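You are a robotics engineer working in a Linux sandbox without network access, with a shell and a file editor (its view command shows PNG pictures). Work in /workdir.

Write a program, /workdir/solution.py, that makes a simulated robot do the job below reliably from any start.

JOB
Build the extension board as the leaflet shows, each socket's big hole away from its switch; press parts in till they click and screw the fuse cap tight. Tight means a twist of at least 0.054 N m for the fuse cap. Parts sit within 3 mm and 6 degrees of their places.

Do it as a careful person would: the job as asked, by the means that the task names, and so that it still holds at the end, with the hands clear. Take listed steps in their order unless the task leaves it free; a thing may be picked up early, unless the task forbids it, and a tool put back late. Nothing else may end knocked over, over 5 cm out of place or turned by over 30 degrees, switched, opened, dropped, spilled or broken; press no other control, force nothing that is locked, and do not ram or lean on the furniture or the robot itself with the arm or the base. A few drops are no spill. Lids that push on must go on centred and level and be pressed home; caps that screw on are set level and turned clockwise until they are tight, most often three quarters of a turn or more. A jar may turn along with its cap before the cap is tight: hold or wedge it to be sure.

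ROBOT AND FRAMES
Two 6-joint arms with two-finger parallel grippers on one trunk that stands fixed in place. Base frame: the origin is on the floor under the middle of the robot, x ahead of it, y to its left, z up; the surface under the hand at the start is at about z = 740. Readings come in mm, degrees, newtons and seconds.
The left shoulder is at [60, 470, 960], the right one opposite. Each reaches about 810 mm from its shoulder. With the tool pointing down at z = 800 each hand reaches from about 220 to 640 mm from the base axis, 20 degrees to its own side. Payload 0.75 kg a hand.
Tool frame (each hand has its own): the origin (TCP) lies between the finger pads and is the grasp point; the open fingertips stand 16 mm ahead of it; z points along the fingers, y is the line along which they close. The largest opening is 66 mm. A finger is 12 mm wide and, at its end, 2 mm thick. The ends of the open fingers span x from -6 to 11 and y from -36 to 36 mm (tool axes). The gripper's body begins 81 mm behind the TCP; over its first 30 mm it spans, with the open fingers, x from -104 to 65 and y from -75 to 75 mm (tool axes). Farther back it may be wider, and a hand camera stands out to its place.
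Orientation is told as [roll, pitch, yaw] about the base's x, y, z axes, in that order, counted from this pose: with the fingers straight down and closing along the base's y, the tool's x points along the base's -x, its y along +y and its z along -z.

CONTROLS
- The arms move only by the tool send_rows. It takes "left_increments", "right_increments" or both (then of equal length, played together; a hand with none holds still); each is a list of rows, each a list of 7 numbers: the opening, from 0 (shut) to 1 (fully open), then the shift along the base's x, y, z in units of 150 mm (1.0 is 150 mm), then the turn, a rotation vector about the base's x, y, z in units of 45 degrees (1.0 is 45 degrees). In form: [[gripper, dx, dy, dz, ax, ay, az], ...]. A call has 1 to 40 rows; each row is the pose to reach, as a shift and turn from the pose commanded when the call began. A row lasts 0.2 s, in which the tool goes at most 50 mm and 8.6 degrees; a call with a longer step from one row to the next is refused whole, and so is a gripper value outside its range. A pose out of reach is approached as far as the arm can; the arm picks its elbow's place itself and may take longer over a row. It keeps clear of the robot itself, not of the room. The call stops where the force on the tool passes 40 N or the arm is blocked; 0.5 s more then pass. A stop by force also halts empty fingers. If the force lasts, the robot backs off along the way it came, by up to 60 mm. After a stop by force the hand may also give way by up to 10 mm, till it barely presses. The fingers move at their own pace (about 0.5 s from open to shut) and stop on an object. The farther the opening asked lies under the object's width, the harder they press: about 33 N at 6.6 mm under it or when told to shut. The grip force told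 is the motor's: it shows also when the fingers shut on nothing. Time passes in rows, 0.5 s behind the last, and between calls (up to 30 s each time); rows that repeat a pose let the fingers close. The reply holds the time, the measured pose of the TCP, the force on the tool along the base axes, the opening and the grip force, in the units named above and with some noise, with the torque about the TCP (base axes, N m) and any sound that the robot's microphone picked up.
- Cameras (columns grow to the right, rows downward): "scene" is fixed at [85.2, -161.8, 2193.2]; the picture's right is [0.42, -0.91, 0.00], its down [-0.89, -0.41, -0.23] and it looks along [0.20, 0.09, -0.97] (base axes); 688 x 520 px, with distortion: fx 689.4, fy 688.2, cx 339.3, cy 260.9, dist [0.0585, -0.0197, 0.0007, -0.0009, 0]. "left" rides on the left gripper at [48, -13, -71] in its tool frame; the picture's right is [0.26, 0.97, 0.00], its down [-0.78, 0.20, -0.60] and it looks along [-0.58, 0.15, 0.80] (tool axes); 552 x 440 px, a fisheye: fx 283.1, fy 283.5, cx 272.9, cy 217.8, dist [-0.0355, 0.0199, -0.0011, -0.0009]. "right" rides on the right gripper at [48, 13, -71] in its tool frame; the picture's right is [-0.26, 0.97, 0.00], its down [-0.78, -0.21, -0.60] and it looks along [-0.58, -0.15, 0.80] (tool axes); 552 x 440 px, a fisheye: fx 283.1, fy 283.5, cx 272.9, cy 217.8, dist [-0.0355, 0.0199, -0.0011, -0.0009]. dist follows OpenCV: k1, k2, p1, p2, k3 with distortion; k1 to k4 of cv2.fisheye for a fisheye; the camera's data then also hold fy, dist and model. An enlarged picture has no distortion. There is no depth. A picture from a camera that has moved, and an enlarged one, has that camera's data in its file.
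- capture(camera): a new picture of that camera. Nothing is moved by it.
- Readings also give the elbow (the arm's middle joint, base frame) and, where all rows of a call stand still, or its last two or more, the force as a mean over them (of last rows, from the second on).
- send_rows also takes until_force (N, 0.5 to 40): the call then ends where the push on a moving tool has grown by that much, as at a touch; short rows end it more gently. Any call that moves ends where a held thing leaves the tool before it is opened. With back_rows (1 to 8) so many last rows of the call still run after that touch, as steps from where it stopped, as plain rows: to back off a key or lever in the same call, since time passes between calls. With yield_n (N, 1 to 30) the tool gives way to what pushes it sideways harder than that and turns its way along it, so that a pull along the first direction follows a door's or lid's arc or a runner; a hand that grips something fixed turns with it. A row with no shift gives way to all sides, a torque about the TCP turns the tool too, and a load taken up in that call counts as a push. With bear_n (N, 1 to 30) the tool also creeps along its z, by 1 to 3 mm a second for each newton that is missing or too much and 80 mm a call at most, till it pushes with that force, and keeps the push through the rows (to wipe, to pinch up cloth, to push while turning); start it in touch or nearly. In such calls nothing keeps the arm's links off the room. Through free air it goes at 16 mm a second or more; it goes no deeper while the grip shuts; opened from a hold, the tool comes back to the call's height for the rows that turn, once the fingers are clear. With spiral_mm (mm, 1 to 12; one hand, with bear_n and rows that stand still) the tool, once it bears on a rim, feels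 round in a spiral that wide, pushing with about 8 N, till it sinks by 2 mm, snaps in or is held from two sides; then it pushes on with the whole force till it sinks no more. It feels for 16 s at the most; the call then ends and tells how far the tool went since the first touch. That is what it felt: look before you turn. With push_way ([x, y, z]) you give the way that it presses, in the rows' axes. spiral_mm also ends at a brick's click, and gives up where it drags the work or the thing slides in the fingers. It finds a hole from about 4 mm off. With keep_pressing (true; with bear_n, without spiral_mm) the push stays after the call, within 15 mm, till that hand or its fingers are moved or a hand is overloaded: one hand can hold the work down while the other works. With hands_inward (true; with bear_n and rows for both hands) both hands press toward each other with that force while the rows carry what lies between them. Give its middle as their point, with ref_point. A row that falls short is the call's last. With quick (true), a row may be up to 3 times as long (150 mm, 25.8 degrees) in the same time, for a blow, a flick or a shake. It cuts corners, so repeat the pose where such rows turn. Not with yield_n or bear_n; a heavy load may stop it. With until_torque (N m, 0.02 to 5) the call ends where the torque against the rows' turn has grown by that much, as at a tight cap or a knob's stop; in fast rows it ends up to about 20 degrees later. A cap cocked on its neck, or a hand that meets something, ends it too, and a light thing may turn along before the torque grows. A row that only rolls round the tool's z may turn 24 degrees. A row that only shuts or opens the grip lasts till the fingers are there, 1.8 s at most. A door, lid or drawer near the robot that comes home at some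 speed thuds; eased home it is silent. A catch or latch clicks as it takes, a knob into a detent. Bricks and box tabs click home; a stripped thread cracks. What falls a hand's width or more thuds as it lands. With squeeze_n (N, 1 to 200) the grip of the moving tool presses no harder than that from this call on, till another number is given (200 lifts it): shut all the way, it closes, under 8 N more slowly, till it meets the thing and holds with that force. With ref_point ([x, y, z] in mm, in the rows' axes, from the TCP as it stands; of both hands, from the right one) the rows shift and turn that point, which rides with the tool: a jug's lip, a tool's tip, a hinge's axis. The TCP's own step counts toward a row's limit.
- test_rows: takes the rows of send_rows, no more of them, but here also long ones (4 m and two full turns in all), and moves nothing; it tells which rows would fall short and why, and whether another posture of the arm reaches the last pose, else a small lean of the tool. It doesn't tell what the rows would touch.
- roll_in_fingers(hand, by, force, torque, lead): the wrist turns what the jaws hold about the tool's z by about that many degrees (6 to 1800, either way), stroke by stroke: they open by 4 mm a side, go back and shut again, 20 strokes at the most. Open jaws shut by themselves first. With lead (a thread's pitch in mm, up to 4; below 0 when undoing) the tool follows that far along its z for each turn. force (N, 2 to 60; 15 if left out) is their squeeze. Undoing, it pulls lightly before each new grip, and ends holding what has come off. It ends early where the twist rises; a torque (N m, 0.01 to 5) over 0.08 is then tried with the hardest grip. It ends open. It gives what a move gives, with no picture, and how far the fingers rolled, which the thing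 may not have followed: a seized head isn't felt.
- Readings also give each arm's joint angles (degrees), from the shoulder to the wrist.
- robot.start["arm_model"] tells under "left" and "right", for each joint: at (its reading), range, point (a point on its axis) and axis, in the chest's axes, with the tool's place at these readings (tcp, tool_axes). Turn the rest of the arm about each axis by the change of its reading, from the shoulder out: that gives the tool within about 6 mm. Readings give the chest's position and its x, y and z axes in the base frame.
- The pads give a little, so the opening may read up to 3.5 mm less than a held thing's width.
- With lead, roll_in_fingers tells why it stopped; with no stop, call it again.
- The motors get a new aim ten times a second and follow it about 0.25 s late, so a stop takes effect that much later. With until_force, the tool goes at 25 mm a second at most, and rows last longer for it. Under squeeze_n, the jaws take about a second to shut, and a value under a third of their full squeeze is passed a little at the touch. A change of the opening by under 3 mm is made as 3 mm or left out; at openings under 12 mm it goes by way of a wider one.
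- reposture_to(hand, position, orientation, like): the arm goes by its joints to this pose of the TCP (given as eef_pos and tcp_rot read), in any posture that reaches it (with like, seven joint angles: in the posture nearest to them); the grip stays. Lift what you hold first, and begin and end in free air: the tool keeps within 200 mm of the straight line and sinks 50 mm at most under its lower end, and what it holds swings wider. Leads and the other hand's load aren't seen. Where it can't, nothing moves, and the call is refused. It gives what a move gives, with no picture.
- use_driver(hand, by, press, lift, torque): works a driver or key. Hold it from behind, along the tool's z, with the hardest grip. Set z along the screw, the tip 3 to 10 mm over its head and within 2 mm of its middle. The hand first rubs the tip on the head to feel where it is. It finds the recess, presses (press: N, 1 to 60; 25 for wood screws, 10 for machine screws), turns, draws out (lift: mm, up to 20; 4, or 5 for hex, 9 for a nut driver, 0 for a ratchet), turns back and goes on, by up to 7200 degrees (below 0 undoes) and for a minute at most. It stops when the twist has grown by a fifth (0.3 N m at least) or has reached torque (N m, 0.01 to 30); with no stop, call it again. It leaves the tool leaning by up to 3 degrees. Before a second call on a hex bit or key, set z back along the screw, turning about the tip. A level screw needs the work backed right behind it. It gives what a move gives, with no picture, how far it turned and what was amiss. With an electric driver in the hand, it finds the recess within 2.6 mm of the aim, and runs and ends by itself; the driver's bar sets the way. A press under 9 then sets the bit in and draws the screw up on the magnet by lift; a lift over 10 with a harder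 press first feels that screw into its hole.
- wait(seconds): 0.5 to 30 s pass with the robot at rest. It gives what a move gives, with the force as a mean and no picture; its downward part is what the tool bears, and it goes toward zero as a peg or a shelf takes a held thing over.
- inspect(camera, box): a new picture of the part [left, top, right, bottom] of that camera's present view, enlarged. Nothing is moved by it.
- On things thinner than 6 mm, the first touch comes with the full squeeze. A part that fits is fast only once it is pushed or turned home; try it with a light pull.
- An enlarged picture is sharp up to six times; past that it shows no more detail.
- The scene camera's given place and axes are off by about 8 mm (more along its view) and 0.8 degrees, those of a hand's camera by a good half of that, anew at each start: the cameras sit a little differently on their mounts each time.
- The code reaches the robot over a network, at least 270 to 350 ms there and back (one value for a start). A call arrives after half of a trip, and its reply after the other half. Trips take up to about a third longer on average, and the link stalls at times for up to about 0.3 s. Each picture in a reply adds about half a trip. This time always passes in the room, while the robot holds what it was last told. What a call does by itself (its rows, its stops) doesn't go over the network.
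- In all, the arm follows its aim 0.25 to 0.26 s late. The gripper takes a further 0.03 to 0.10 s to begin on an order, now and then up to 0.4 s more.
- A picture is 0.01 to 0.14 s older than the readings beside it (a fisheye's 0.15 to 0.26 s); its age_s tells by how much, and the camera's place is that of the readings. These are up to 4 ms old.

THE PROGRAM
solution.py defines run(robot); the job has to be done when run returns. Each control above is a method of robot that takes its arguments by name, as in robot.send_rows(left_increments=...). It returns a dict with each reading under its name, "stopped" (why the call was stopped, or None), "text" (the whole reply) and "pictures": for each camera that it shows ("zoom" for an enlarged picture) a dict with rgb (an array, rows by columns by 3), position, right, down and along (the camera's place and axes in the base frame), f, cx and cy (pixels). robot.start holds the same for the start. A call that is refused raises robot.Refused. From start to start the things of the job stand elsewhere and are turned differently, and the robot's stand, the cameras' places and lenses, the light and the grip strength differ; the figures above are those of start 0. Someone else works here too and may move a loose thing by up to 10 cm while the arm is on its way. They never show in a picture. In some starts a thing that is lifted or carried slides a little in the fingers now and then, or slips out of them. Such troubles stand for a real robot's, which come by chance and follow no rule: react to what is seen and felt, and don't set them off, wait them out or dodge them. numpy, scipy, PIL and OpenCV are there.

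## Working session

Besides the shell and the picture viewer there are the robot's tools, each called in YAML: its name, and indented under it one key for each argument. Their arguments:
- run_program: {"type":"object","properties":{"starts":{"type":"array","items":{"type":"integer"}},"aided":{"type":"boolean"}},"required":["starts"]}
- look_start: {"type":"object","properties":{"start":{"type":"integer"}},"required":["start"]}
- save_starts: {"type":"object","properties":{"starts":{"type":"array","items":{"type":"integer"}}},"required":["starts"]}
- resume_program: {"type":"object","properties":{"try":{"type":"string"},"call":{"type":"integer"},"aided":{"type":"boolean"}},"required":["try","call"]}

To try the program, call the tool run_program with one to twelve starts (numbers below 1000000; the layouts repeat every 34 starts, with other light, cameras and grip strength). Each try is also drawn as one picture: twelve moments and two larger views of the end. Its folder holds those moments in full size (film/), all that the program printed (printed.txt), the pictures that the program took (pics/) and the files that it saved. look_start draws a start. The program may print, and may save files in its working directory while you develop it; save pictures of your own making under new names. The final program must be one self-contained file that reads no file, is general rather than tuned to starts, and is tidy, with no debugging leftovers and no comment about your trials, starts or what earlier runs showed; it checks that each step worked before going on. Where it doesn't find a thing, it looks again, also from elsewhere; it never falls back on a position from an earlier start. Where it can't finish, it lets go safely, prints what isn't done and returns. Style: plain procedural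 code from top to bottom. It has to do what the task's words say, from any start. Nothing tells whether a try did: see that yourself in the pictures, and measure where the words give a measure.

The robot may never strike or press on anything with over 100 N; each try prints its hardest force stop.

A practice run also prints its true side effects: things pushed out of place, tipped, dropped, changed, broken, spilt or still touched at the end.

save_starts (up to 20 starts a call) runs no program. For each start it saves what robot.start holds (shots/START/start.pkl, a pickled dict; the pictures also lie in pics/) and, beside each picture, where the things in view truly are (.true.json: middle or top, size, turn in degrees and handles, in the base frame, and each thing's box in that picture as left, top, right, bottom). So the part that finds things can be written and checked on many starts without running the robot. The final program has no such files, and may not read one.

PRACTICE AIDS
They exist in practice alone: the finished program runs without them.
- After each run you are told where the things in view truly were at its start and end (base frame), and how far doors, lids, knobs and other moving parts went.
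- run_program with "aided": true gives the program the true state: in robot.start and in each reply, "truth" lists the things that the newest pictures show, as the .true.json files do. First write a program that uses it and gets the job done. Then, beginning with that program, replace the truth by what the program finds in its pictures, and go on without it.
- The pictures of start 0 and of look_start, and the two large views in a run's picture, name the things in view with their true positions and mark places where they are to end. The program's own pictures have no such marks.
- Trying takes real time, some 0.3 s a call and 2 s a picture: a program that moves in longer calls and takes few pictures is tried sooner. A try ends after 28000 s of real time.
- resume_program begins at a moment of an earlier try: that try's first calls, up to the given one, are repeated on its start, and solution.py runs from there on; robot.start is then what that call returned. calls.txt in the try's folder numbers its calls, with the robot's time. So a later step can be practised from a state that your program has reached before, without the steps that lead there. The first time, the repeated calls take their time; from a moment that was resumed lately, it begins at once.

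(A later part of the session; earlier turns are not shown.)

```bash
cd /workdir && cat src/55* src/65*
```

```text
# ---------------------------------------------------------------- moving

PARKED = {hand: backward(hand, pose(rz(-side * 97) @ DOWN, (30, side * 235, 1010)))
          for hand, side in zip(HANDS, (1, -1))}
ASIDE = {hand: backward(hand, pose(rz(side * 20) @ DOWN, (330, side * 520, 1050)))
         for hand, side in zip(HANDS, (1, -1))}
HOVER, HANDS_APART = 50.0, 80.0
MOST_BIAS = np.array([0.5, 0.6, 0.9, 1.0, 1.0, 1.0])


def follow(world, arm, path, extra=0.0, pressing=False, **options):
    """Takes the joints through a path, leading each by its friction; extra is added to the aims."""
    aims = []
    for q in path:
        arm["way"] = np.clip(arm["way"] + (q - arm["target"]) / 0.1, -1, 1)
        arm["target"] = q
        aims.append(q + lag(q, arm["way"]) + arm["bias"])
    reply = play(world, arm, np.array(aims) + extra, **options)
    if arm["held"] and (arm["opening"] < arm["held width"] / 2 or "left the tool" in reply["text"]):
        thing = arm["held"]
        thing["pose"], thing["state"], arm["held"] = held_pose(arm), "dropped", None
        raise Setback(f"the {thing['kind']} has slipped out of the fingers")
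    if (reply["stopped"] or "out of reach" in reply["text"]) and not pressing:
        raise Setback(f"the {arm['hand']} arm was stopped: {reply['stopped'] or 'out of reach'}")
    return reply


def take_bearings(world, arm):
    """After a stop the commanded pose is only roughly known. This settles it; the hand must be in free air."""
    if arm["unsure"]:
        with contextlib.suppress(world["robot"].Refused):
            reposture(world, arm, np.clip(arm["joints"] + lag(arm["joints"], 0), LOWEST, HIGHEST))


def resample(arm, corners, step, ease=0):
    """Joint angles along a path with corners, about so many mm apart, the first and last steps shorter."""
    lengths = [0]
    for a, b in zip(corners, corners[1:]):
        tips = apply(true_pose(arm, np.linspace(a, b, 9)), np.zeros((1, 3)))[:, 0]
        turned = max(norm(twist_to(true_pose(arm, a), true_pose(arm, b))[3:]), 0.7 * np.abs(b - a).max())
        lengths.append(lengths[-1] + max(np.linalg.norm(np.diff(tips, axis=0), axis=1).sum(), 6 * turned, 0.01))
    count = int(np.ceil(lengths[-1] / step)) + ease
    speeds = np.minimum(np.minimum(np.arange(count) + 1, count - np.arange(count)), ease + 1)
    stations = np.cumsum(speeds) / speeds.sum() * lengths[-1]
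    return np.stack([np.interp(stations, lengths, column) for column in np.array(corners).T], 1)


def drawn_in(arm, q, up, inward):
    T = shifted(true_pose(arm, q), UP * up - rz(q[0])[:, 0] * inward)
    wanted = joints_for(arm, T)
    wanted[3:] = q[3:] + np.clip(wrap(wanted[3:] - q[3:]), -20, 20)
    return np.clip(wanted, LOWEST + 2, HIGHEST - 2)


def travel(world, arm, goal):
    """Goes to joint angles by the lowest way round that keeps well clear of everything."""
    take_bearings(world, arm)
    maps, points, start = relief(world), hand_points(arm), arm["target"]
    routes = []
    for up, inward in ((0, 0), (30, 0), (70, 20), (120, 50), (90, 120), (170, 140), (150, 230)):
        corners = [start, drawn_in(arm, start, up, inward), drawn_in(arm, goal, up, inward), goal]
        if inward > 40:
            corners[1:-1] = [drawn_in(arm, start, 40, 10), *corners[1:-1], drawn_in(arm, goal, 40, 10)]
        gaps = clearances(maps, true_pose(arm, resample(arm, corners, 8)), points)
        routes.append((np.sum(gaps[2] < 20) + 20 * np.sum(gaps[1] < 8), len(routes), corners))
        if routes[-1][0] == 0:
            break
    arm["bias"] = np.zeros(6)
    return follow(world, arm, resample(arm, min(routes)[2], 40, ease=2))


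def straight(arm, T, step):
    """Joint angles along the straight line to a pose, with short steps at both ends."""
    start = true_pose(arm, arm["target"])
    twist = twist_to(start, T)
    count = int(np.ceil(max(norm(twist[:3]), 6 * norm(twist[3:])) / step)) + 2
    shares = (1 - np.cos(np.arange(1, count + 1) / count * np.pi)) / 2
    return np.clip(joints_for(arm, np.array([nudged(start, twist * share) for share in shares])), LOWEST, HIGHEST)


def glide(world, arm, T, step=10.0, **options):
    return follow(world, arm, straight(arm, T, step), **options)


def relax(world, arm):
    """Aims where the joints are, so that the hand no longer strains against what it touches."""
    arm["target"], arm["way"] = arm["joints"], np.zeros(6)
    follow(world, arm, [arm["target"]], pressing=True)


def rise(world, arm, height=HOVER):
    T = raised(true_pose(arm, arm["target"]), height)
    if glide(world, arm, T, pressing=True)["stopped"]:
        glide(world, arm, T)
    take_bearings(world, arm)


def miss(arm, T, points):
    """How far these points of the tool lie to the side of where they would be at T."""
    return np.linalg.norm((apply(tool_pose(arm), points) - apply(T, points))[:, :2], axis=1).max()


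def arrive(world, arm, T, points, tolerance):
    """Comes down onto a pose, each joint moving as it will in the descent, and learns what is amiss."""
    q = joints_for(arm, T)
    run_up = joints_for(arm, raised(T, 8)) - q
    run_up = np.where(run_up < 0, -1, 1) * np.maximum(np.abs(run_up), 0.4)
    for _ in range(5):
        follow(world, arm, q + run_up * np.array([1, 1, 1, 0.75, 0.5, 0.3, 0.15, 0.05, 0])[:, None])
        if miss(arm, T, points) < tolerance and abs(tool_pose(arm)[2, 3] - T[2, 3]) < 2 * tolerance:
            return True
        arm["bias"] = np.clip(arm["bias"] + 0.8 * (q - arm["joints"]), -MOST_BIAS, MOST_BIAS)
        tolerance *= 1.15
    return False


def sink(world, arm, T, point):
    """Goes straight down till a point of the tool is as low as at T or is held up, and learns what is amiss."""
    for share in (0.75, 1, 1):
        aimed = true_pose(arm, arm["target"])
        left, allowed = (apply(P, point)[2] - apply(T, point)[2] for P in (tool_pose(arm), raised(aimed, 2.5)))
        step = min(left * share, allowed)
        if step < 0.6:
            break
        follow(world, arm, np.linspace(arm["target"], joints_for(arm, raised(aimed, -step)), int(step / 2) + 2)[1:])
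    q = joints_for(arm, T)
    arm["bias"], arm["target"] = arm["bias"] + arm["target"] - q, q


def set_grip(world, arm, opening, **options):
    arm["grip"] = float(np.clip(opening, 0, FULL_OPENING))
    return follow(world, arm, [arm["target"]] * 3, **options)


def is_parked(arm):
    return norm(arm["target"] - PARKED[arm["hand"]]) < 10


def park(world, but=None):
    for hand, arm in world["arms"].items():
        if arm is not but and not is_parked(arm):
            travel(world, arm, PARKED[hand])


ATTITUDES = np.array([rz(way) @ ry(tilt) @ rz(roll - way) @ DOWN for tilt in (0, 15, 30, 45, 60)
                      for way in range(0, 360 if tilt else 1, 20) for roll in range(0, 360, 20)])


def viewpoints(arm, maps, target, distance):
    """Joint angles from which the hand's camera sees a point past the fingers, and each one's line of sight."""
    eye = arm["camera"][:3, 3]
    sight = (np.array([0, 0, 90]) - eye) / norm((0, 0, 90) - eye)
    poses = pose(ATTITUDES, target - ATTITUDES @ (eye + sight * distance))
    q = joints_for(arm, poses)
    fine = np.flatnonzero((leeway(q) > 4) & (poses[:, 0, 3] - WRIST * poses[:, 0, 2] > 150))
    fine = fine[clearances(maps[2:], poses[fine], hand_points(arm))[0] > 25]
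    return q[fine], ATTITUDES[fine] @ sight


def share_in_sight(arm, tools, points):
    """For each pose of the tool, the share of these points that neither fingers nor held part hide from its camera."""
    lens = {"f": 100, "centre": np.array([130, 90]), "pose": arm["camera"]}
    hiding = [(solid(finger_faces(arm["opening"])), np.eye(4))]
    hiding += [(MODELS[arm["held"]["kind"]], arm["in hand"])] if arm["held"] else []
    free = np.pad(draw(lens, hiding, (0, 0, 260, 180))[1] == 0, 1)
    pixels = np.clip(project(lens, apply(inv(tools), points))[0] + 1, 0, (261, 181)).astype(int)
    return free[pixels[..., 1], pixels[..., 0]].mean(1)


def bring_camera(world, points, distance, sights=(-UP,)):
    """Brings an empty hand to where it sees these points, about along one of these lines; None if none can."""
    maps, choices = relief(world), []
    for arm in [arm for arm in world["arms"].values() if not arm["held"]]:
        for far in (distance, distance + 70):
            q, lines = viewpoints(arm, maps, np.mean(points, 0), far)
            costs = np.arccos(np.minimum((lines @ np.transpose(sights)).max(1), 1)) / DEG + (far - distance) / 4
            costs += 12 * is_parked(arm) - 60 * share_in_sight(arm, true_pose(arm, q), points)
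            choices += [(costs.min(), arm, q[costs.argmin()])] if len(q) else []
    if not choices:
        return None
    _, arm, q = min(choices, key=lambda choice: choice[0])
    park(world, but=arm)
    travel(world, arm, q)
    return arm
# ---------------------------------------------------------------- choosing grasps
# A part that no hand can take straight to its place is put down on the way, as often as it takes.

# Ways to hold each kind: the part's axis along which the fingers close, the width, the point between
# the pads, how low and how far to the side of it a fingertip may go, the most tilt, and a cost.
# The cover is held by its upper half, since the sockets come up into its windows under the fingertips.
CLOSINGS = {"x": rz(90), "y": np.eye(3), "z": rx(90), "-y": rx(180)}
GRIPS = {
    **{name: [("y", 7.7, (x, 0, z), 5, 99, 45, abs(x) / 25 + (z > 11) * 2)
              for x in (0, -26, 26, -52, 52) for z in (11, 16)]
       + [(line, width, (x, 0, z), low, 99, 30, abs(x) / 100) for x in (-40, 40, -66, 66)
          for line, width, z, low in (("z", 15.3, 7.7, 2.5), ("-y", 12, 2, 7))] for name in RAIL_PLACES},
    "surge guard": [("y", 40, (0, 0, 11), 3.5, 9, 110, 0), ("x", 24, (0, 0, 11), 3.5, 17, 110, 0)],
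    "frame": [("y", 20.5, (-4, -6.75, 8.5), 6, 99, 10, 0), ("y", 59.5, (-4, -26.25, 8.5), 3.5, 99, 35, 3.5)]
    + [("x", 15, (x, 16, 8.5), 6, 99, 35, 2) for x in (-30, 22)],
    "charger": [("y", 45, (0, 0, 24), 4.5, 8, 180, 0), ("x", 22, (0, 0, 24), 4.5, 19, 180, 0.5),
                ("z", 28, (0, 0, 14), 99, 6, 135, 2)],
    "socket": [("y", 45, (0, 0, 24), 4.5, 19, 180, 0), ("x", 44, (0, 0, 24), 4.5, 19, 180, 0)],
    "switch": [("y", 30, (0, 0, 24), 4.5, 8, 180, 0), ("x", 22, (0, 0, 24), 4.5, 12, 180, 0),
               ("z", 29, (0, 0, 14.5), 99, 6, 135, 2)],
    "holder": [("y", 19.6, (0, 0, 24), 4.5, 7, 120, 0), ("z", 36, (0, 0, 18), 99, 5, 135, 3)],
    "lamp": [("y", 14, (0, 0, 24.5), 5, 4.7, 180, 0), ("z", 30, (0, 0, 15), 99, 4, 135, 3)],
    "cover": [("y", 56.8, (-4, -27.6, 8), 3.3, 99, 35, 0), ("y", 15.1, (-4, -6.75, 8), 3.3, 99, 20, 1)]
    + [("x", 6.6, (x, 14, 8), 3.3, 99, 35, 3) for x in (-30, 22)],
    "fuse": [("y", 6, (0, 0, 26), 7, 1.8, 110, 0)],
    "cap": [("y", 22.3, (0, 0, 14), 7, 9, 180, 0)],
}

# How far the tool should lean on a round part that is put in, with the camera higher and lower, and the cost of
# leaning farther: the camera has to see the part's foot, and the wrist has to turn the cap about its axis.
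LEANS = {"holder": (-16, 16, 12), "lamp": (-16, 16, 12), "fuse": (-11, 41, 12), "cap": (-1, 1, np.inf)}


def grasps_of(kind):
    """Poses of the tool in the part's frame, with each one's width and cost."""
    poses, widths, costs = [], [], []
    for line, width, point, low, side, most, cost in GRIPS[kind]:
        for tilt in np.arange(-most, most + 1, 5):
            for flip in (0, 180) if line != "z" or abs(tilt) >= 45 or kind in RAIL_PLACES else ():
                R = ry(tilt) @ rz(flip) @ DOWN
                T = pose(R, -R @ (0 if kind == "cap" else 2.0, 0, 9))
                tips = apply(T, TIP_POINTS[TIP_POINTS[:, 2] > 7])
                way = -np.sign(tilt) * (20 < abs(tilt) < 160)
                high = 99 if line == "z" else bounds(kind)[1][2] - point[2] - 1.5
                lift = max(-low - tips[:, 2].min(), 0) if abs(tilt) < 115 else min(high - tips[:, 2].max(), 0)
                T = shifted(T, (-way * max((way * tips[:, 0]).max() - side, 0), 0, lift))
                poses.append(pose(CLOSINGS[line], point) @ T)
                widths.append(width)
                costs.append(cost)
    return {"poses": np.array(poses), "widths": np.array(widths), "costs": np.array(costs)}


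GRASPS = {kind: grasps_of(kind) for kind in GRIPS}


def equivalents(kind, T):
    """The poses of a part that can't be told from this one."""
    if kind in ROUND and abs(T[2, 2]) > 0.7:
        return T @ pose(rz(np.arange(0, 360, 15)))
    if kind in ROUND:
        return pose(rz(heading(T[:3, 2])) @ ry(np.arccos(T[2, 2]) / DEG), T[:3, 3])[None]
    return T @ pose(rz([0] if kind in ("socket", "frame", "cover") else [0, 180]))


def tool_costs(arm, maps, tools, openings, inserting=False):
    """The cost of coming down to each of these poses of the tool; infinite where the hand can't."""
    costs = np.full(len(tools), np.inf)
    index = np.flatnonzero(tools[:, 2, 2] < -np.cos(58 * DEG))
    q = joints_for(arm, tools[index])
    index, q = index[leeway(q) > 2], q[leeway(q) > 2]
    above = joints_for(arm, raised(tools[index], HOVER))
    room = np.minimum(leeway(q), leeway(above))
    fine = (room > 2) & (np.abs(above - q).max(1) < 30)
    index, q, room = index[fine], q[fine], room[fine]
    tilt = np.arccos(np.minimum(-tools[index, 2, 2], 1)) / DEG
    costs[index] = (tilt / 35) ** 2 + np.maximum(1 - room / 12, 0) ** 2 * 3 + np.maximum(1 - q[:, 4] / 35, 0) * 4
    if inserting:
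        eye = apply(tools[index], arm["camera"][None, :3, 3])[:, 0] - tools[index, :3, 3]
        costs[index] += np.maximum(0.65 - eye[:, 2] / np.linalg.norm(eye, axis=1), 0) * 12
        costs[index] += np.maximum(tilt - 35, 0) / 4
    for opening in np.unique(openings):
        some = index[openings[index] == opening]
        points = np.vstack([opened(ROOT_POINTS, opening), BODY_POINTS])
        tips = clearances(maps[:2], tools[some], opened(TIP_POINTS, opening))
        body = clearances(maps[1:], tools[some], points)
        close = tools[some, 0, 3] < 360
        for margin, cost in ((7, 2), (0, np.inf)):
            costs[some[close][near_stand(arm, q[openings[index] == opening][close], points, margin)]] += cost
        costs[some] += np.where((tips[0] < 1) | (body[0] < 4), np.inf,
                                1.5 * (tips[1] < 1) + 3 * np.clip(1 - body[1] / 15, 0, 1))
    return costs


def options(world, maps, kind, poses, spare, inserting=False):
    """For each of these poses, the cost of each grasp of each hand, and the equivalent pose that has it."""
    variants = [equivalents(kind, T) for T in poses]
    ends = np.cumsum([len(group) for group in variants])[:-1]
    tools = (np.vstack(variants)[:, None] @ GRASPS[kind]["poses"]).reshape(-1, 4, 4)
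    openings = np.minimum(GRASPS[kind]["widths"] + 2 * spare, FULL_OPENING)
    costs = [tool_costs(arm, maps, tools, np.resize(openings, len(tools)), inserting) for arm in world["arms"].values()]
    groups = np.split(np.hstack([cost.reshape(-1, len(openings)) for cost in costs]), ends)
    return (np.array([group.min(0) for group in groups]),
            [group[cost.argmin(0)] for group, cost in zip(variants, groups)])


def usual_rests(kind):
    return [resting(kind, rest) for rest in RESTS[kind][:2 if kind in ("switch", "charger", "holder", "lamp") else 1]]


def stopovers(world, maps, kind, count, rests):
    """Free poses on the table at which a part could be put down, in these ways of resting."""
    rng, rests = np.random.default_rng(world["moves"]), np.array(rests)
    spots = rng.uniform((230, -350, TABLE), (620, 480, TABLE), (40000, 3))
    spots[::2] = rng.uniform((230, -130, TABLE), (480, 130, TABLE), (20000, 3))
    poses = pose(rz(rng.uniform(0, 360, len(spots))), spots)
    poses = poses @ rests[rng.integers(len(rests), size=len(spots))]
    blocked = np.where((maps[2] > TABLE + 1) | ~world["table"], 1e4, 0).astype(np.float32)
    poses = poses[clearances([blocked], poses, apply(np.eye(4), [middle(kind)]))[0] > 0]
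    return poses[clearances([blocked], poses, body_points(kind, 16))[0] > 0][:count]


def plan_move(world, thing, goal):
    """The next move of a part on its way to the goal; None if there is no way."""
    kind, maps = thing["kind"], relief(world, [thing])
    grasps = GRASPS[kind]
    extra = np.tile(grasps["costs"], 2)
    (start,), (starts,) = options(world, maps, kind, [thing["pose"]], 5)
    (end,), (ends,) = options(world, maps, kind, [goal], 2.5, inserting=True)
    lean = np.tile(heading(-grasps["poses"][:, 2, [2, 0]]), 2)
    least, most, penalty = LEANS.get(kind, (0, 0, 0))
    end = end + np.where((least <= lean) & (lean <= most), 0, penalty)
    for arm, costs, seats in zip(world["arms"].values(), end.reshape(2, -1), ends.reshape(2, -1, 1, 1, 4, 4)):
        room = leeway(joints_for(arm, seats @ tilted_poses(kind) @ grasps["poses"][:, None, None])).min(2)
        costs += np.clip(10 - room.max(1), 0, 12) + (room < 6).mean(1) * 2
    total, target, final = start + end + extra + 20 * (kind in ROUND and thing.get("propped", 0)), ends, True
    if total.min() > 5:
        rests = usual_rests(kind)
        if min(rest_error(kind, rest, thing["pose"]) for rest in rests) > 0.7 and not thing.get("block"):
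            rests = [resting(kind, rest) for rest in RESTS[kind]]
        poses = stopovers(world, maps, kind, 150 if kind in ROUND else 400, rests)
        costs, variants = options(world, maps, kind, poses, 5) if len(poses) else (np.zeros((0, len(end))), [])
        rest_of_way = (costs + end + extra).min(1)
        for _ in range(3):
            if len(poses) and (costs + start + rest_of_way[:, None]).min() > 8:
                onward = (costs + extra + rest_of_way[:, None]).min(0) + 4
                rest_of_way = np.minimum(rest_of_way, (costs + onward).min(1))
        detours = costs + start + extra + rest_of_way[:, None] + 3.5
        if len(poses) and detours.min() < total.min():
            best = detours.min(1).argmin()
            total, target, final = detours[best], variants[best], False
    best = total.argmin()
    if not np.isfinite(total[best]):
        return None
    hand, number = divmod(best, len(grasps["poses"]))
    return {"thing": thing, "arm": world["arms"][HANDS[hand]], "grasp": grasps["poses"][number], "final": final,
            "width": grasps["widths"][number], "opening": min(grasps["widths"][number] + 10, FULL_OPENING),
            "from": starts[best], "to": target[best], "cost": total[best]}


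def rolled_over(move):
    """True if the move takes a rail other than by its back."""
    return move["thing"]["kind"] in RAIL_PLACES and move["grasp"][2, 2] > -0.55


def plan_haul(world, thing):
    """A move that only brings a part nearer, or None. The fingers may come askew: it turns as they shut."""
    kind, T, maps = thing["kind"], thing["pose"], relief(world)
    square = (equivalents(kind, T)[:, None] @ GRASPS[kind]["poses"]).reshape(-1, 4, 4)
    widths, extra = (np.resize(GRASPS[kind][key], len(square)) for key in ("widths", "costs"))
    most_yaw = np.where(np.abs(square[:, :3, 1] @ T[:3, 2]) > 0.5, 9, 45) if kind in ROUND else 27
    tips, move = pose(p=apply(square, [(2, 0, 14)])[:, 0]), {"cost": np.inf}
    for roll, yaw, spare in itertools.product((0, 10, -10, 20, -20, 30, -30), range(-45, 46, 9), (3, 6, 10)):
        askew = abs(roll) / 6 + np.where(abs(yaw) > most_yaw, np.inf, 2.5 * abs(yaw) / most_yaw) + spare / 10
        if askew.min() > move["cost"]:
            continue
        rolled = Rotation.from_rotvec(np.cross(square[:, :3, 1], UP) * roll * DEG).as_matrix()
        tools, swing = tips @ pose(rolled) @ inv(tips) @ square, tips @ pose(rz(yaw)) @ inv(tips)
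        openings = np.minimum(widths / np.cos(roll * DEG) / np.cos(yaw * DEG) + 2 * spare, FULL_OPENING)
        lowest = apply(tools, TIP_POINTS)[..., 2].min(1) - np.abs(tools[:, 2, 1]) * openings / 2
        tools = raised(tools, np.clip(TABLE + 1.5 - lowest, 0, 3.5 if kind in ROUND else 5))
        for arm in world["arms"].values():
            costs = tool_costs(arm, maps, swing @ tools, openings) + extra / 2 + askew
            best = costs.argmin()
            if costs[best] < move["cost"]:
                move = {"thing": thing, "arm": arm, "grasp": inv(T) @ tools[best], "from": swing[best] @ T,
                        "final": False, "width": widths[best], "opening": openings[best], "cost": costs[best]}
    if np.isfinite(move["cost"]) and rolled_over(move):
        return {**move, "to": T}
    maps = relief(finished(world), [thing])
    as_it_lies = [shifted(T, -np.r_[centre_of(thing)[:2], TABLE])]
    rests = usual_rests(kind) if thing.get("block") or thing.get("propped") else as_it_lies
    spots = stopovers(world, maps, kind, 300, rests)
    if not np.isfinite(move["cost"]) or not len(spots):
        return None
    costs = tool_costs(move["arm"], maps, raised(spots, 2) @ move["grasp"], np.full(len(spots), move["width"] + 14))
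    costs += options(world, maps, kind, spots, 5)[0].min(1)
    return {**move, "to": spots[costs.argmin()]} if np.isfinite(costs.min()) else None


def plan_hand_over(world, giver):
    """The other hand's move to take a rail in mid air. Both hands lean outward, at right angles to each other."""
    thing, maps = giver["held"], relief(world)
    taker, grasps = next(arm for arm in world["arms"].values() if arm is not giver), GRASPS[thing["kind"]]
    held, ways = inv(giver["in hand"]), grasps["poses"][:, :3, 2]
    apart = np.abs(apply(grasps["poses"], [0 * UP, -130 * UP]) - apply(held, [0 * UP, -130 * UP]))[..., 0].min(1)
    fine = np.flatnonzero((apart > 75) & (np.abs(ways[:, 0]) < 0.37) & (np.abs(held[2, 2] - ways[:, 2] - 1) < 0.5))
    poses = np.array([at(x, y, TABLE + 150, yaw) @ pose(rx(roll)) for x, y, yaw, roll in itertools.product(
        (300, 360, 420), (-60, 0, 60), range(0, 360, 20), range(45, 360, 90))])
    costs = grasps["costs"][fine]
    for arm, holds in ((giver, held[None]), (taker, grasps["poses"][fine])):
        tools = (poses[:, None] @ holds).reshape(-1, 4, 4)
        cost = sum(tool_costs(arm, maps, tools @ pose(p=-back * UP), np.full(len(tools), 40))
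                   for back in (0, HANDS_APART))
        costs = costs + (cost + 10 * tools[:, 1, 2] * np.sign(SHOULDERS[arm["hand"]][1])).reshape(len(poses), -1)
    if not np.isfinite(costs.min()):
        raise Setback(f"the hands can't pass the {thing['kind']} on")
    best, number = np.unravel_index(costs.argmin(), costs.shape)
    return {"thing": thing, "arm": taker, "grasp": grasps["poses"][fine[number]], "final": False,
            "width": grasps["widths"][fine[number]], "from": poses[best], "cost": costs.min()}


def next_move(world, things, goal=None):
    """The best move of any of these parts: on its way to the goal if that can be, else nearer; or None."""
    plans = [lambda room, thing: plan_move(room, thing, goal)] * (goal is not None) + [plan_haul]
    world["moves"] += 1
    for plan, room in itertools.product(plans, (world, {**world, "margins": TIGHT_MARGINS})):
        moves = list(filter(None, (plan(room, thing) for thing in things)))
        if moves:
            return min(moves, key=lambda move: move["cost"])
    return None


def finished(world, before="fuse"):
    """The world with the board built up to the parts of one kind."""
    last = max(number for number, (kind, _) in enumerate(STEPS) if kind == before)
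    built = [{"kind": kind, "pose": world["board"]["pose"] @ place, "state": "seated"} for kind, place in STEPS[:last]]
    return {**world, "things": world["things"] + built}
```

```bash
cd /workdir && cat src/70* src/75*
```

```text
# ---------------------------------------------------------------- the map of the table
# A thing is loose, held, seated in the board, dropped, or gone from where the map had it.

WALL = 530
SEARCH_SPOTS = [(x, y, TABLE) for x in (310, 530) for y in (-340, -120, 100, 320, 520)]


def board_model(world, but=None):
    """The board as it is built so far. What lies under the frame is too dim to be of use."""
    seated = [thing for thing in world["things"] if thing["state"] == "seated" and thing is not but]
    faces = FACES["shell"]
    if any(thing["kind"] == "frame" for thing in seated):
        faces = SHELL_WALL + patch(rectangle(260, 104), 20, "shade")
        seated = [thing for thing in seated if thing["place"][2, 3] > 20]
    return solid(faces + [face for thing in seated for face in placed(FACES[thing["kind"]], thing["place"])])


def move_board(world, T):
    world["board"]["pose"] = T
    for thing in world["things"]:
        if thing["state"] == "seated":
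            thing["pose"] = T @ thing["place"]


def things_of(world, kind, states=("loose",)):
    return [thing for thing in world["things"] if thing["kind"] == kind and thing["state"] in states]


def missing(world):
    """How many of each kind the map lacks. The fuse is looked for only once it has left its block."""
    counts = {**COUNTS, "fuse": min(len(things_of(world, "fuse", ("dropped", "gone"))), 1)}
    counts = {kind: count - len(things_of(world, kind, (*STANDING, "held"))) for kind, count in counts.items()}
    return {kind: count for kind, count in counts.items() if count > 0}


def scene_view(world):
    return add_contrast(top_view(scene_tiles(world), WORK_LOW, WORK_HIGH))


def survey(world, view):
    """Makes the first map."""
    world["things"] = find_things(view, {"shell": 1, "cover": 1, "frame": 1, "block": 1})
    if not things_of(world, "shell"):
        raise Setback("the board's shell isn't to be seen")
    world["board"], world["leaflet"] = world["things"][0], find_leaflet(view)
    world["home"], world["wall"] = world["board"]["pose"], world["board"]["pose"][1, 3] + WALL
    fence_off(world, view)
    world["things"] += find_things(view, missing(world))
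    points = np.vstack([surroundings(thing["kind"], thing["pose"], 0)[:, :2] for thing in world["things"]])
    outline = cv2.convexHull(np.rint(points - MAP_LOW)[:, ::-1].astype(np.int32))
    world["table"] = cv2.fillConvexPoly(np.zeros(MAP_SIZE, np.uint8), outline, 1) > 0
    world["room"] = room_heights(world)


def find_board(world, view):
    """Finds the board anew, wherever it has got to."""
    model, T = board_model(world), world["board"]["pose"]
    fit = locate(view, model, T, spread((3, 3, 0.5), (0.2, 0.2, 1.5)), reaches=(3, 2))
    if not fit or fit["score"] < 0.55:
        merit, T = max(matches(view, "shell", model, (0, 0), 3), key=lambda match: match[0], default=(0, T))
        trace("board anew", merit, twist_to(world["board"]["pose"], T))
        if merit > 0.55:
            move_board(world, settled("shell", T, view["pose"][:3, 3]))


def is_there(world, thing):
    """True if a close look from above shows the thing. The map then has it as it is seen."""
    outline = surroundings(thing["kind"], thing["pose"], 0)
    arm = bring_camera(world, outline, 160 + np.ptp(outline, axis=0).max() / 3)
    seen = arm and look_at(world, arm, thing)
    if seen is not None:
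        thing.update(pose=seen, doubted=False, proven=thing["state"] == "gone", state="loose")
    return seen is not None


def add_from(world, view):
    """Looks for what the map lacks in a view."""
    fence_off(world, view)
    for thing in world["things"]:
        if thing["state"] in STANDING:
            cover_up(view, silhouette(view, thing))
    for _ in range(4):
        found = find_things(view, missing(world), None)
        if not found:
            return
        trace("found", missing(world), [(t["kind"], t["pose"][:2, 3].round(), round(t["merit"], 2)) for t in found], picture=view)
        world["things"] += [thing for thing in found if is_there(world, thing)]


def look_down(world, spot):
    """Looks for what the map lacks on the table round a spot, with a hand's camera."""
    spot = np.array(spot, float)
    arm = bring_camera(world, spot + frame_points(-110, 110, -110, 110, 0, 40), 300)
    if arm is None:
        return
    picture = hand_picture(world, arm, frame_points(*(spot[[0, 0, 1, 1]] + (-180, 180, -180, 180)), TABLE, 40))
    hidden = draw(picture, [fingers(arm)], (0, 0, *picture["rgb"].shape[1::-1]))[1] > 0
    picture["rgb"] = picture["rgb"] * ~hidden[..., None]
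    view = top_view([picture], spot[:2] - 180, spot[:2] + 180)
    view["covered"] &= cv2.erode(view["rgb"].max(2), np.ones((7, 7))) > 0
    add_from(world, add_contrast(view))


def laid_on(heights, kind, T):
    """The pose in which a part comes to lie on a map of heights if it sinks from T and tilts a little."""
    centre = pose(p=apply(T, middle(kind)))
    points = apply(T, body_points(kind, 7))
    ground = heights[tuple(np.clip(points[:, :2] - MAP_LOW, 0, MAP_SIZE - 1).astype(int).T)]
    rise_of_points = np.c_[np.ones(len(points)), points[:, :2] - centre[:2, 3]]
    height, slope_x, slope_y = linprog((1, 0, 0), -rise_of_points, points[:, 2] - ground,
                                       bounds=[(None, None), (-0.3, 0.3), (-0.3, 0.3)]).x
    return centre @ pose(rot(np.array([slope_y, -slope_x, 0]) / DEG), UP * height) @ inv(centre) @ T


def borne(heights, kind, fits):
    """The fits in which a part neither sinks into this map of heights nor floats above it."""
    fits = list(filter(None, fits))
    poses = np.reshape([fit["pose"] for fit in fits], (-1, 4, 4))
    sunk = clearances([cv2.erode(heights, np.ones((11, 11)))], poses, MODELS[kind]["points"])[0] < -5
    floating = clearances([heights], poses, body_points(kind, 4))[0] > 8
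    return list(itertools.compress(fits, ~sunk & ~floating))


def search_round(world, thing):
    """Looks closely for a part that has fallen, in the ways in which it could lie on or against others."""
    kind, spot = thing["kind"], np.r_[centre_of(thing)[:2], TABLE]
    model, reach = MODELS[kind], 60 + np.ptp(surroundings(kind, thing["pose"], 0)[:, :2], axis=0).max() / 2
    region = spot + frame_points(-reach, reach, -reach, reach, 30, 30)
    arm = bring_camera(world, region, 130 + reach)
    if arm is None:
        return
    picture, heights = hand_picture(world, arm, region), relief(world)[0]
    others, swing = [fingers(arm), *neighbours(world, thing, 400)], (3, 3, 5) if kind in LONG else (10, 10, 18)

    def fitted(guess):
        covariance = about(guess, apply(guess, middle(kind)), (10, 10, 5), swing)
        return locate(picture, model, guess, covariance, [fingers(arm)], good=0)

    yaws = range(-24, 25, 12) if kind in PLATES else range(0, 180, 15) if kind in LONG else range(0, 360, 45)
    guesses = [at(*spot + (x, y, 0), heading(thing["pose"][:3, 0]) + yaw) @ resting(kind, rest)
               for rest in RESTS[kind][:3] for yaw in yaws for x, y in itertools.product(range(-60, 61, 24), repeat=2)]
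    fits = [fitted(thing["pose"])] + [fitted(laid_on(heights, kind, guess)) for guess in guesses]
    fits = sifted(picture, model, [fit for fit in fits if fit and fit["score"] > 0.4], others)
    fits += sifted(picture, model, [fitted(laid_on(heights, kind, fit["pose"])) for fit in fits[:30]], others)
    fits = sorted(borne(heights, kind, fits), key=lambda fit: -fit["merit"] * min(len(fit["matched"]) / 300, 1))
    trace("round", kind, [round(fit["score"], 2) for fit in fits[:8]], picture=picture, fits=fits[:1])
    for fit in fits[:2]:
        found = {"kind": kind, "pose": fit["pose"], "state": "loose", "propped": True}
        if is_there(world, found):
            return world["things"].append(found)


def remap(world):
    """Brings the map up to date: with the scene camera, then with the hands' cameras."""
    park(world)
    view = scene_view(world)
    find_board(world, view)
    world["things"] = [thing for thing in world["things"] if thing["state"] != "loose" or not thing.get("block")]
    for thing in world["things"]:
        if thing["state"] == "gone" or thing["state"] == "loose" and thing is not world["board"] and (
                thing["doubted"] or likeness(view, MODELS[thing["kind"]], thing["pose"]) < 0.6):
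            if not is_there(world, thing):
                thing["state"] = "gone"
    add_from(world, view)
    for thing in [thing for thing in world["things"] if thing["state"] in ("dropped", "gone")]:
        if thing["kind"] in missing(world):
            look_down(world, (*centre_of(thing)[:2], TABLE))
        if thing["kind"] in missing(world) and (thing["state"] == "dropped" or thing.get("propped")):
            search_round(world, thing)
    for spot in SEARCH_SPOTS:
        if missing(world):
            look_down(world, spot)
    for thing in [thing for thing in world["things"] if thing["state"] == "gone" and not thing.get("propped")]:
        if thing["kind"] in missing(world):
            search_round(world, thing)
    world["things"] = [thing for thing in world["things"]
                       if thing["state"] in (*STANDING, "held") or thing["kind"] in missing(world).keys() - {"fuse"}]
    if not things_of(world, "fuse", (*STANDING, "held")):
        world["things"] += [{"kind": "fuse", "pose": block["pose"] @ FUSE_IN_BLOCK, "state": "loose", "block": block}
                            for block in things_of(world, "block")]


# ---------------------------------------------------------------- looking closely, picking up, putting down

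def neighbours(world, thing, reach=200):
    return [(MODELS[other["kind"]], other["pose"]) for other in world["things"]
            if other is not thing and other["kind"] != "fuse" and other["state"] in STANDING
            and norm(centre_of(other) - centre_of(thing)) < reach]


def about(T, point, shift, turn, axes=np.eye(3)):
    """Covariance of the pose T from doubts that are told at a point and in axes of their own."""
    L = lever(T[:3, 3] - point) @ np.kron(np.eye(2), axes)
    return L @ spread(shift, turn) @ L.T


def right_way_round(picture, T):
    """The cap's ends have the same outline. The one that faces the camera is its mouth if its middle is darker."""
    height, sight = bounds("cap")[1][2], picture["pose"][:3, 3] - apply(T, middle("cap"))
    flipped = T @ pose(ry(180), UP * height)
    top_first, mouth_first = (T, flipped) if T[:3, 2] @ sight > 0 else (flipped, T)
    if angle_between(top_first[:3, 2], sight) > 68:
        return T
    rings = project(picture, apply(top_first, [level(circle(diameter), height) for diameter in (6, 17)]))[0]
    bore, rim = np.median(sample(picture["smooth"], rings), (1, 2))
    trace("bore", round(bore / rim, 2))
    return mouth_first if bore < 0.8 * rim else top_first


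def ways_up(kind, T, propped):
    """Groups of guesses at how a part lies, to be tried in turn: a rail may also have rolled over."""
    if kind not in RAIL_PLACES:
        return [lookalikes(kind, T)]
    centre, rolls = pose(p=middle(kind)), np.arange(0, 360, 30) if propped else np.array([0, 100.3, -100.3, 180])
    guesses = T @ centre @ pose(rx(rolls - heading(T[2, [2, 1]]))) @ inv(centre)
    if not propped:
        heights = apply(np.array([T, *guesses]), MODELS[kind]["points"])[..., 2].min(1)
        guesses = raised(guesses, heights[0] - heights[1:])
    return guesses[:1], guesses[1:]


def look_at(world, arm, thing):
    """The pose of a loose thing as this hand sees it, or None. The fuse's block stands for the fuse."""
    if thing.get("block"):
        seen = look_at(world, arm, thing["block"])
        thing["block"].update({"state": "gone"} if seen is None else {"pose": seen})
        return None if seen is None else seen @ FUSE_IN_BLOCK
    kind, T = thing["kind"], thing["pose"]
    picture = hand_picture(world, arm, surroundings(kind, T, 20))
    others = [fingers(arm), *neighbours(world, thing)]
    size, propped = np.ptp(bounds(kind), axis=0), thing.get("propped")
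    depth, swings = 1.5, (0.6, 0.6, min(7, 360 / size.max()))
    if propped:
        depth, swings = 4 if kind in LONG else 1.5, np.minimum(7, 360 / np.maximum(np.roll(size, 1), np.roll(size, 2)))

    def best_fit(guesses, doubt):
        fits = [locate(picture, MODELS[kind], guess, about(guess, apply(guess, middle(kind)), (doubt, doubt, depth),
                                                           swings, rz(heading(guess[:3, 0]))), others)
                for guess in guesses]
        fits = borne(relief(world, [thing])[0], kind, fits) if propped else fits
        return next(iter(sifted(picture, MODELS[kind], fits, others)), None)

    for guesses in ways_up(kind, T, propped):
        fit = best_fit(guesses, 6)
        if fit and kind in LONG and (norm(twist_to(T, fit["pose"])[:3]) > 8 or fit["score"] < 0.75):
            along = best_fit([fit["pose"] @ at(x, 0, 0) for x in range(-104, 105, 13)], 4)
            fit = along if along and along["merit"] > fit["merit"] + 0.08 else fit
        if fit and fit["score"] > 0.52:
            break
    trace("look", kind, fit and round(fit["score"], 2), fit and twist_to(T, fit["pose"]), picture=picture, fits=[fit])
    enough = 0.66 if kind in RAIL_PLACES else 0.5 if kind in ("frame", "lamp", "cap") else 0.58
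    enough -= 0.15 * thing.get("proven", 0)
    if not fit or fit["score"] < enough:
        return None
    return right_way_round(picture, fit["pose"]) if kind == "cap" else fit["pose"]


def look_in_hand(arm, picture, others=()):
    """Finds how the part lies between the fingers: as before, as it was taken, or else after a slide."""
    kind, tool, others = arm["held"]["kind"], tool_pose(arm), [fingers(arm), *others]
    edges = model_edges(picture, MODELS[kind], held_pose(arm), others)
    fits = [(edges and judge(picture, edges, held_pose(arm)), 0.07)]
    for T, shift, swing, bonus in ((tool @ inv(arm["grasp"]), 1.1, 1, 0), (held_pose(arm), 4, 6, -0.06)):
        covariance = about(T, apply(tool, (2, 0, 11)), (shift, 0.8, shift), (0.7, swing, 0.7), tool[:3, :3])
        fits.append((locate(picture, MODELS[kind], T, covariance, others, good=0.9), bonus))
    enough = max([50] + [0.7 * len(fit["matched"]) for fit, _ in fits if fit])
    merits = [fit["score"] * min(1, len(fit["matched"]) / enough) + bonus if fit else 0 for fit, bonus in fits]
    fit = fits[np.argmax(merits)][0]
    trace("in hand", kind, np.array(merits), fit and twist_to(inv(arm["grasp"]), inv(tool) @ fit["pose"]), picture=picture, fits=[fit])
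    if max(merits) > 0.6:
        arm["in hand"] = inv(tool) @ fit["pose"]
    return max(merits) > 0.5


def shut_on(world, move, lying):
    """Shuts the fingers on a part that has this pose, and notes how they hold it."""
    arm, thing, T = move["arm"], move["thing"], lying @ move["grasp"]
    set_grip(world, arm, 0, squeeze_n=200)
    trace("shut", arm["opening"], move["width"], twist_to(T, tool_pose(arm)), arm["force"])
    if not -4 < arm["opening"] - move["width"] < (4 if move["final"] else 9):
        set_grip(world, arm, max(arm["opening"], move["width"]) + 8)
        if thing.get("block"):
            thing["state"] = "dropped"
        raise Setback(f"the fingers haven't shut on the {thing['kind']}")
    grasp = move["grasp"] @ nudged(np.eye(4), twist_to(np.eye(4), inv(T) @ tool_pose(arm)) * (1, 0, 1, 0, 1, 0))
    arm.update({"held": thing, "grasp": grasp, "in hand": inv(grasp), "held width": arm["opening"],
                "taken from": lying})
    thing.update(state="held", block=None, propped=False, proven=False)


def pick_up(world, move, seen):
    arm, kind = move["arm"], move["thing"]["kind"]
    lying = seen @ inv(move["thing"]["pose"]) @ move["from"]
    T = lying @ move["grasp"]
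    arrive(world, arm, raised(T, 18), np.array([(0, 0, 12)]), 1.0)
    if kind == "cover":
        glide(world, arm, raised(T, 3), 4)
        sink(world, arm, T, FINGERTIP)
    else:
        glide(world, arm, T, 4)
    trace("at grasp", twist_to(T, tool_pose(arm)), arm["force"])
    if tool_pose(arm)[2, 3] - T[2, 3] > (2.5 if kind == "cover" else 4):
        raise Setback(f"the fingers don't get down round the {kind}")
    shut_on(world, move, lying)
    glide(world, arm, raised(T, HOVER))
    look_in_hand(arm, hand_picture(world, arm, surroundings(kind, held_pose(arm), 8), 1000))


def hand_over(world, giver):
    """Passes a rail that has rolled over to the other hand, which takes it a quarter turn nearer to its back."""
    move = plan_hand_over(world, giver)
    taker, back = move["arm"], pose(p=-HANDS_APART * UP)
    travel(world, giver, joints_for(giver, move["from"] @ inv(giver["in hand"])))
    look_in_hand(giver, hand_picture(world, giver, surroundings(move["thing"]["kind"], held_pose(giver), 10)))
    lying, taker["grip"] = held_pose(giver), move["width"] + 22
    T = lying @ move["grasp"]
    travel(world, taker, joints_for(taker, T @ back))
    try:
        glide(world, taker, T @ pose(p=-25 * UP))
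        arrive(world, taker, T @ pose(p=-25 * UP), np.array([(0, 0, 12)]), 1.0)
        glide(world, taker, T, 4)
        shut_on(world, move, lying)
        let_go(world, giver, 11)
    finally:
        empty = taker if giver["held"] else giver
        glide(world, empty, true_pose(empty, empty["target"]) @ back)
        travel(world, empty, PARKED[empty["hand"]])
    if rolled_over(move):
        hand_over(world, taker)
    else:
        put_aside(world, taker)


def let_go(world, arm, spare):
    arm["held"] = None
    set_grip(world, arm, arm["opening"] + 2 * spare + 2)


def put_down(world, arm, target):
    thing = arm["held"]
    travel(world, arm, joints_for(arm, raised(target @ inv(arm["in hand"]), HOVER)))
    look_in_hand(arm, hand_picture(world, arm, surroundings(thing["kind"], held_pose(arm), 10)))
    T = target @ inv(arm["in hand"])
    glide(world, arm, raised(T, 8))
    glide(world, arm, raised(T, -2), 3)
    trace("put down", twist_to(T, tool_pose(arm)), arm["force"])
    relax(world, arm)
    thing.update(state="loose", pose=target)
    let_go(world, arm, 5)
    rise(world, arm)


def put_aside(world, arm):
    """Puts the held part down wherever the hand can do that best, or else where it was taken from."""
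    thing, maps = arm["held"], relief(world)
    poses = [T for spot in stopovers(world, maps, thing["kind"], 300, usual_rests(thing["kind"]))
             for T in equivalents(thing["kind"], spot)]
    poses = np.array([arm["taken from"], *poses])
    costs = tool_costs(arm, maps, poses @ inv(arm["in hand"]), np.full(len(poses), arm["opening"] + 12))
    put_down(world, arm, poses[(costs + 3 * (poses[:, 2, 2] < 0.9)).argmin()])


def reach_for(world, move):
    """Picks a part up as planned; False if it lies so differently that the move has to be planned anew."""
    arm, thing = move["arm"], move["thing"]
    trace("plan", thing["kind"], arm["hand"], move["final"], round(move["cost"], 1), move["width"], round(move["opening"]), move["from"][:3, 3], move["to"][:3, 3], "tilts", [round(angle_between(-(move[end] @ move["grasp"])[:3, 2], UP)) for end in ("from", "to")])
    park(world, but=arm)
    arm["grip"] = move["opening"]
    travel(world, arm, joints_for(arm, raised(move["from"] @ move["grasp"], HOVER)))
    seen = look_at(world, arm, thing)
    if seen is None:
        thing["state"] = "loose" if thing.get("block") else "dropped" if thing.get("proven") else "gone"
        raise Setback(f"the {thing['kind']} isn't where it was")
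    change = twist_to(thing["pose"], seen)
    if norm(change[3:]) > 25 or norm(change[:3]) > 12:
        thing["pose"] = seen
        return False
    pick_up(world, move, seen)
    return True


def fetch(world, kind, goal):
    """Gets a part of this kind into a hand that can bring it to the goal; gives its last move."""
    things = things_of(world, kind)
    if not things:
        raise Setback(f"no {kind} is to be found")
    things = [thing for thing in things if thing.get("propped")] or things
    for _ in range(8):
        move = next_move(world, things, goal)
        things = [move["thing"]] if move else things
        for thing in things:
            thing["doubted"] = True
        if move is None:
            raise Setback(f"no hand can get at the {kind}")
        if reach_for(world, move):
            if move["final"]:
                return move
            if rolled_over(move):
                hand_over(world, move["arm"])
            else:
                put_down(world, move["arm"], move["to"])
    raise Setback(f"the {kind} doesn't come into a good grip")


def bring_nearer(world):
    """Moves the parts that the board would shut off as it grows."""
    for thing in [thing for thing in world["things"] if thing["kind"] in GRIPS and not thing.get("block")]:
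        for _ in range(2):
            later = relief(finished(world, thing["kind"]), [thing])
            if thing["kind"] in LONG or options(world, later, thing["kind"], [thing["pose"]], 5)[0].min() < 5.5:
                break
            move = next_move(world, [thing])
            if move and reach_for(world, move):
                put_down(world, move["arm"], move["to"])
```

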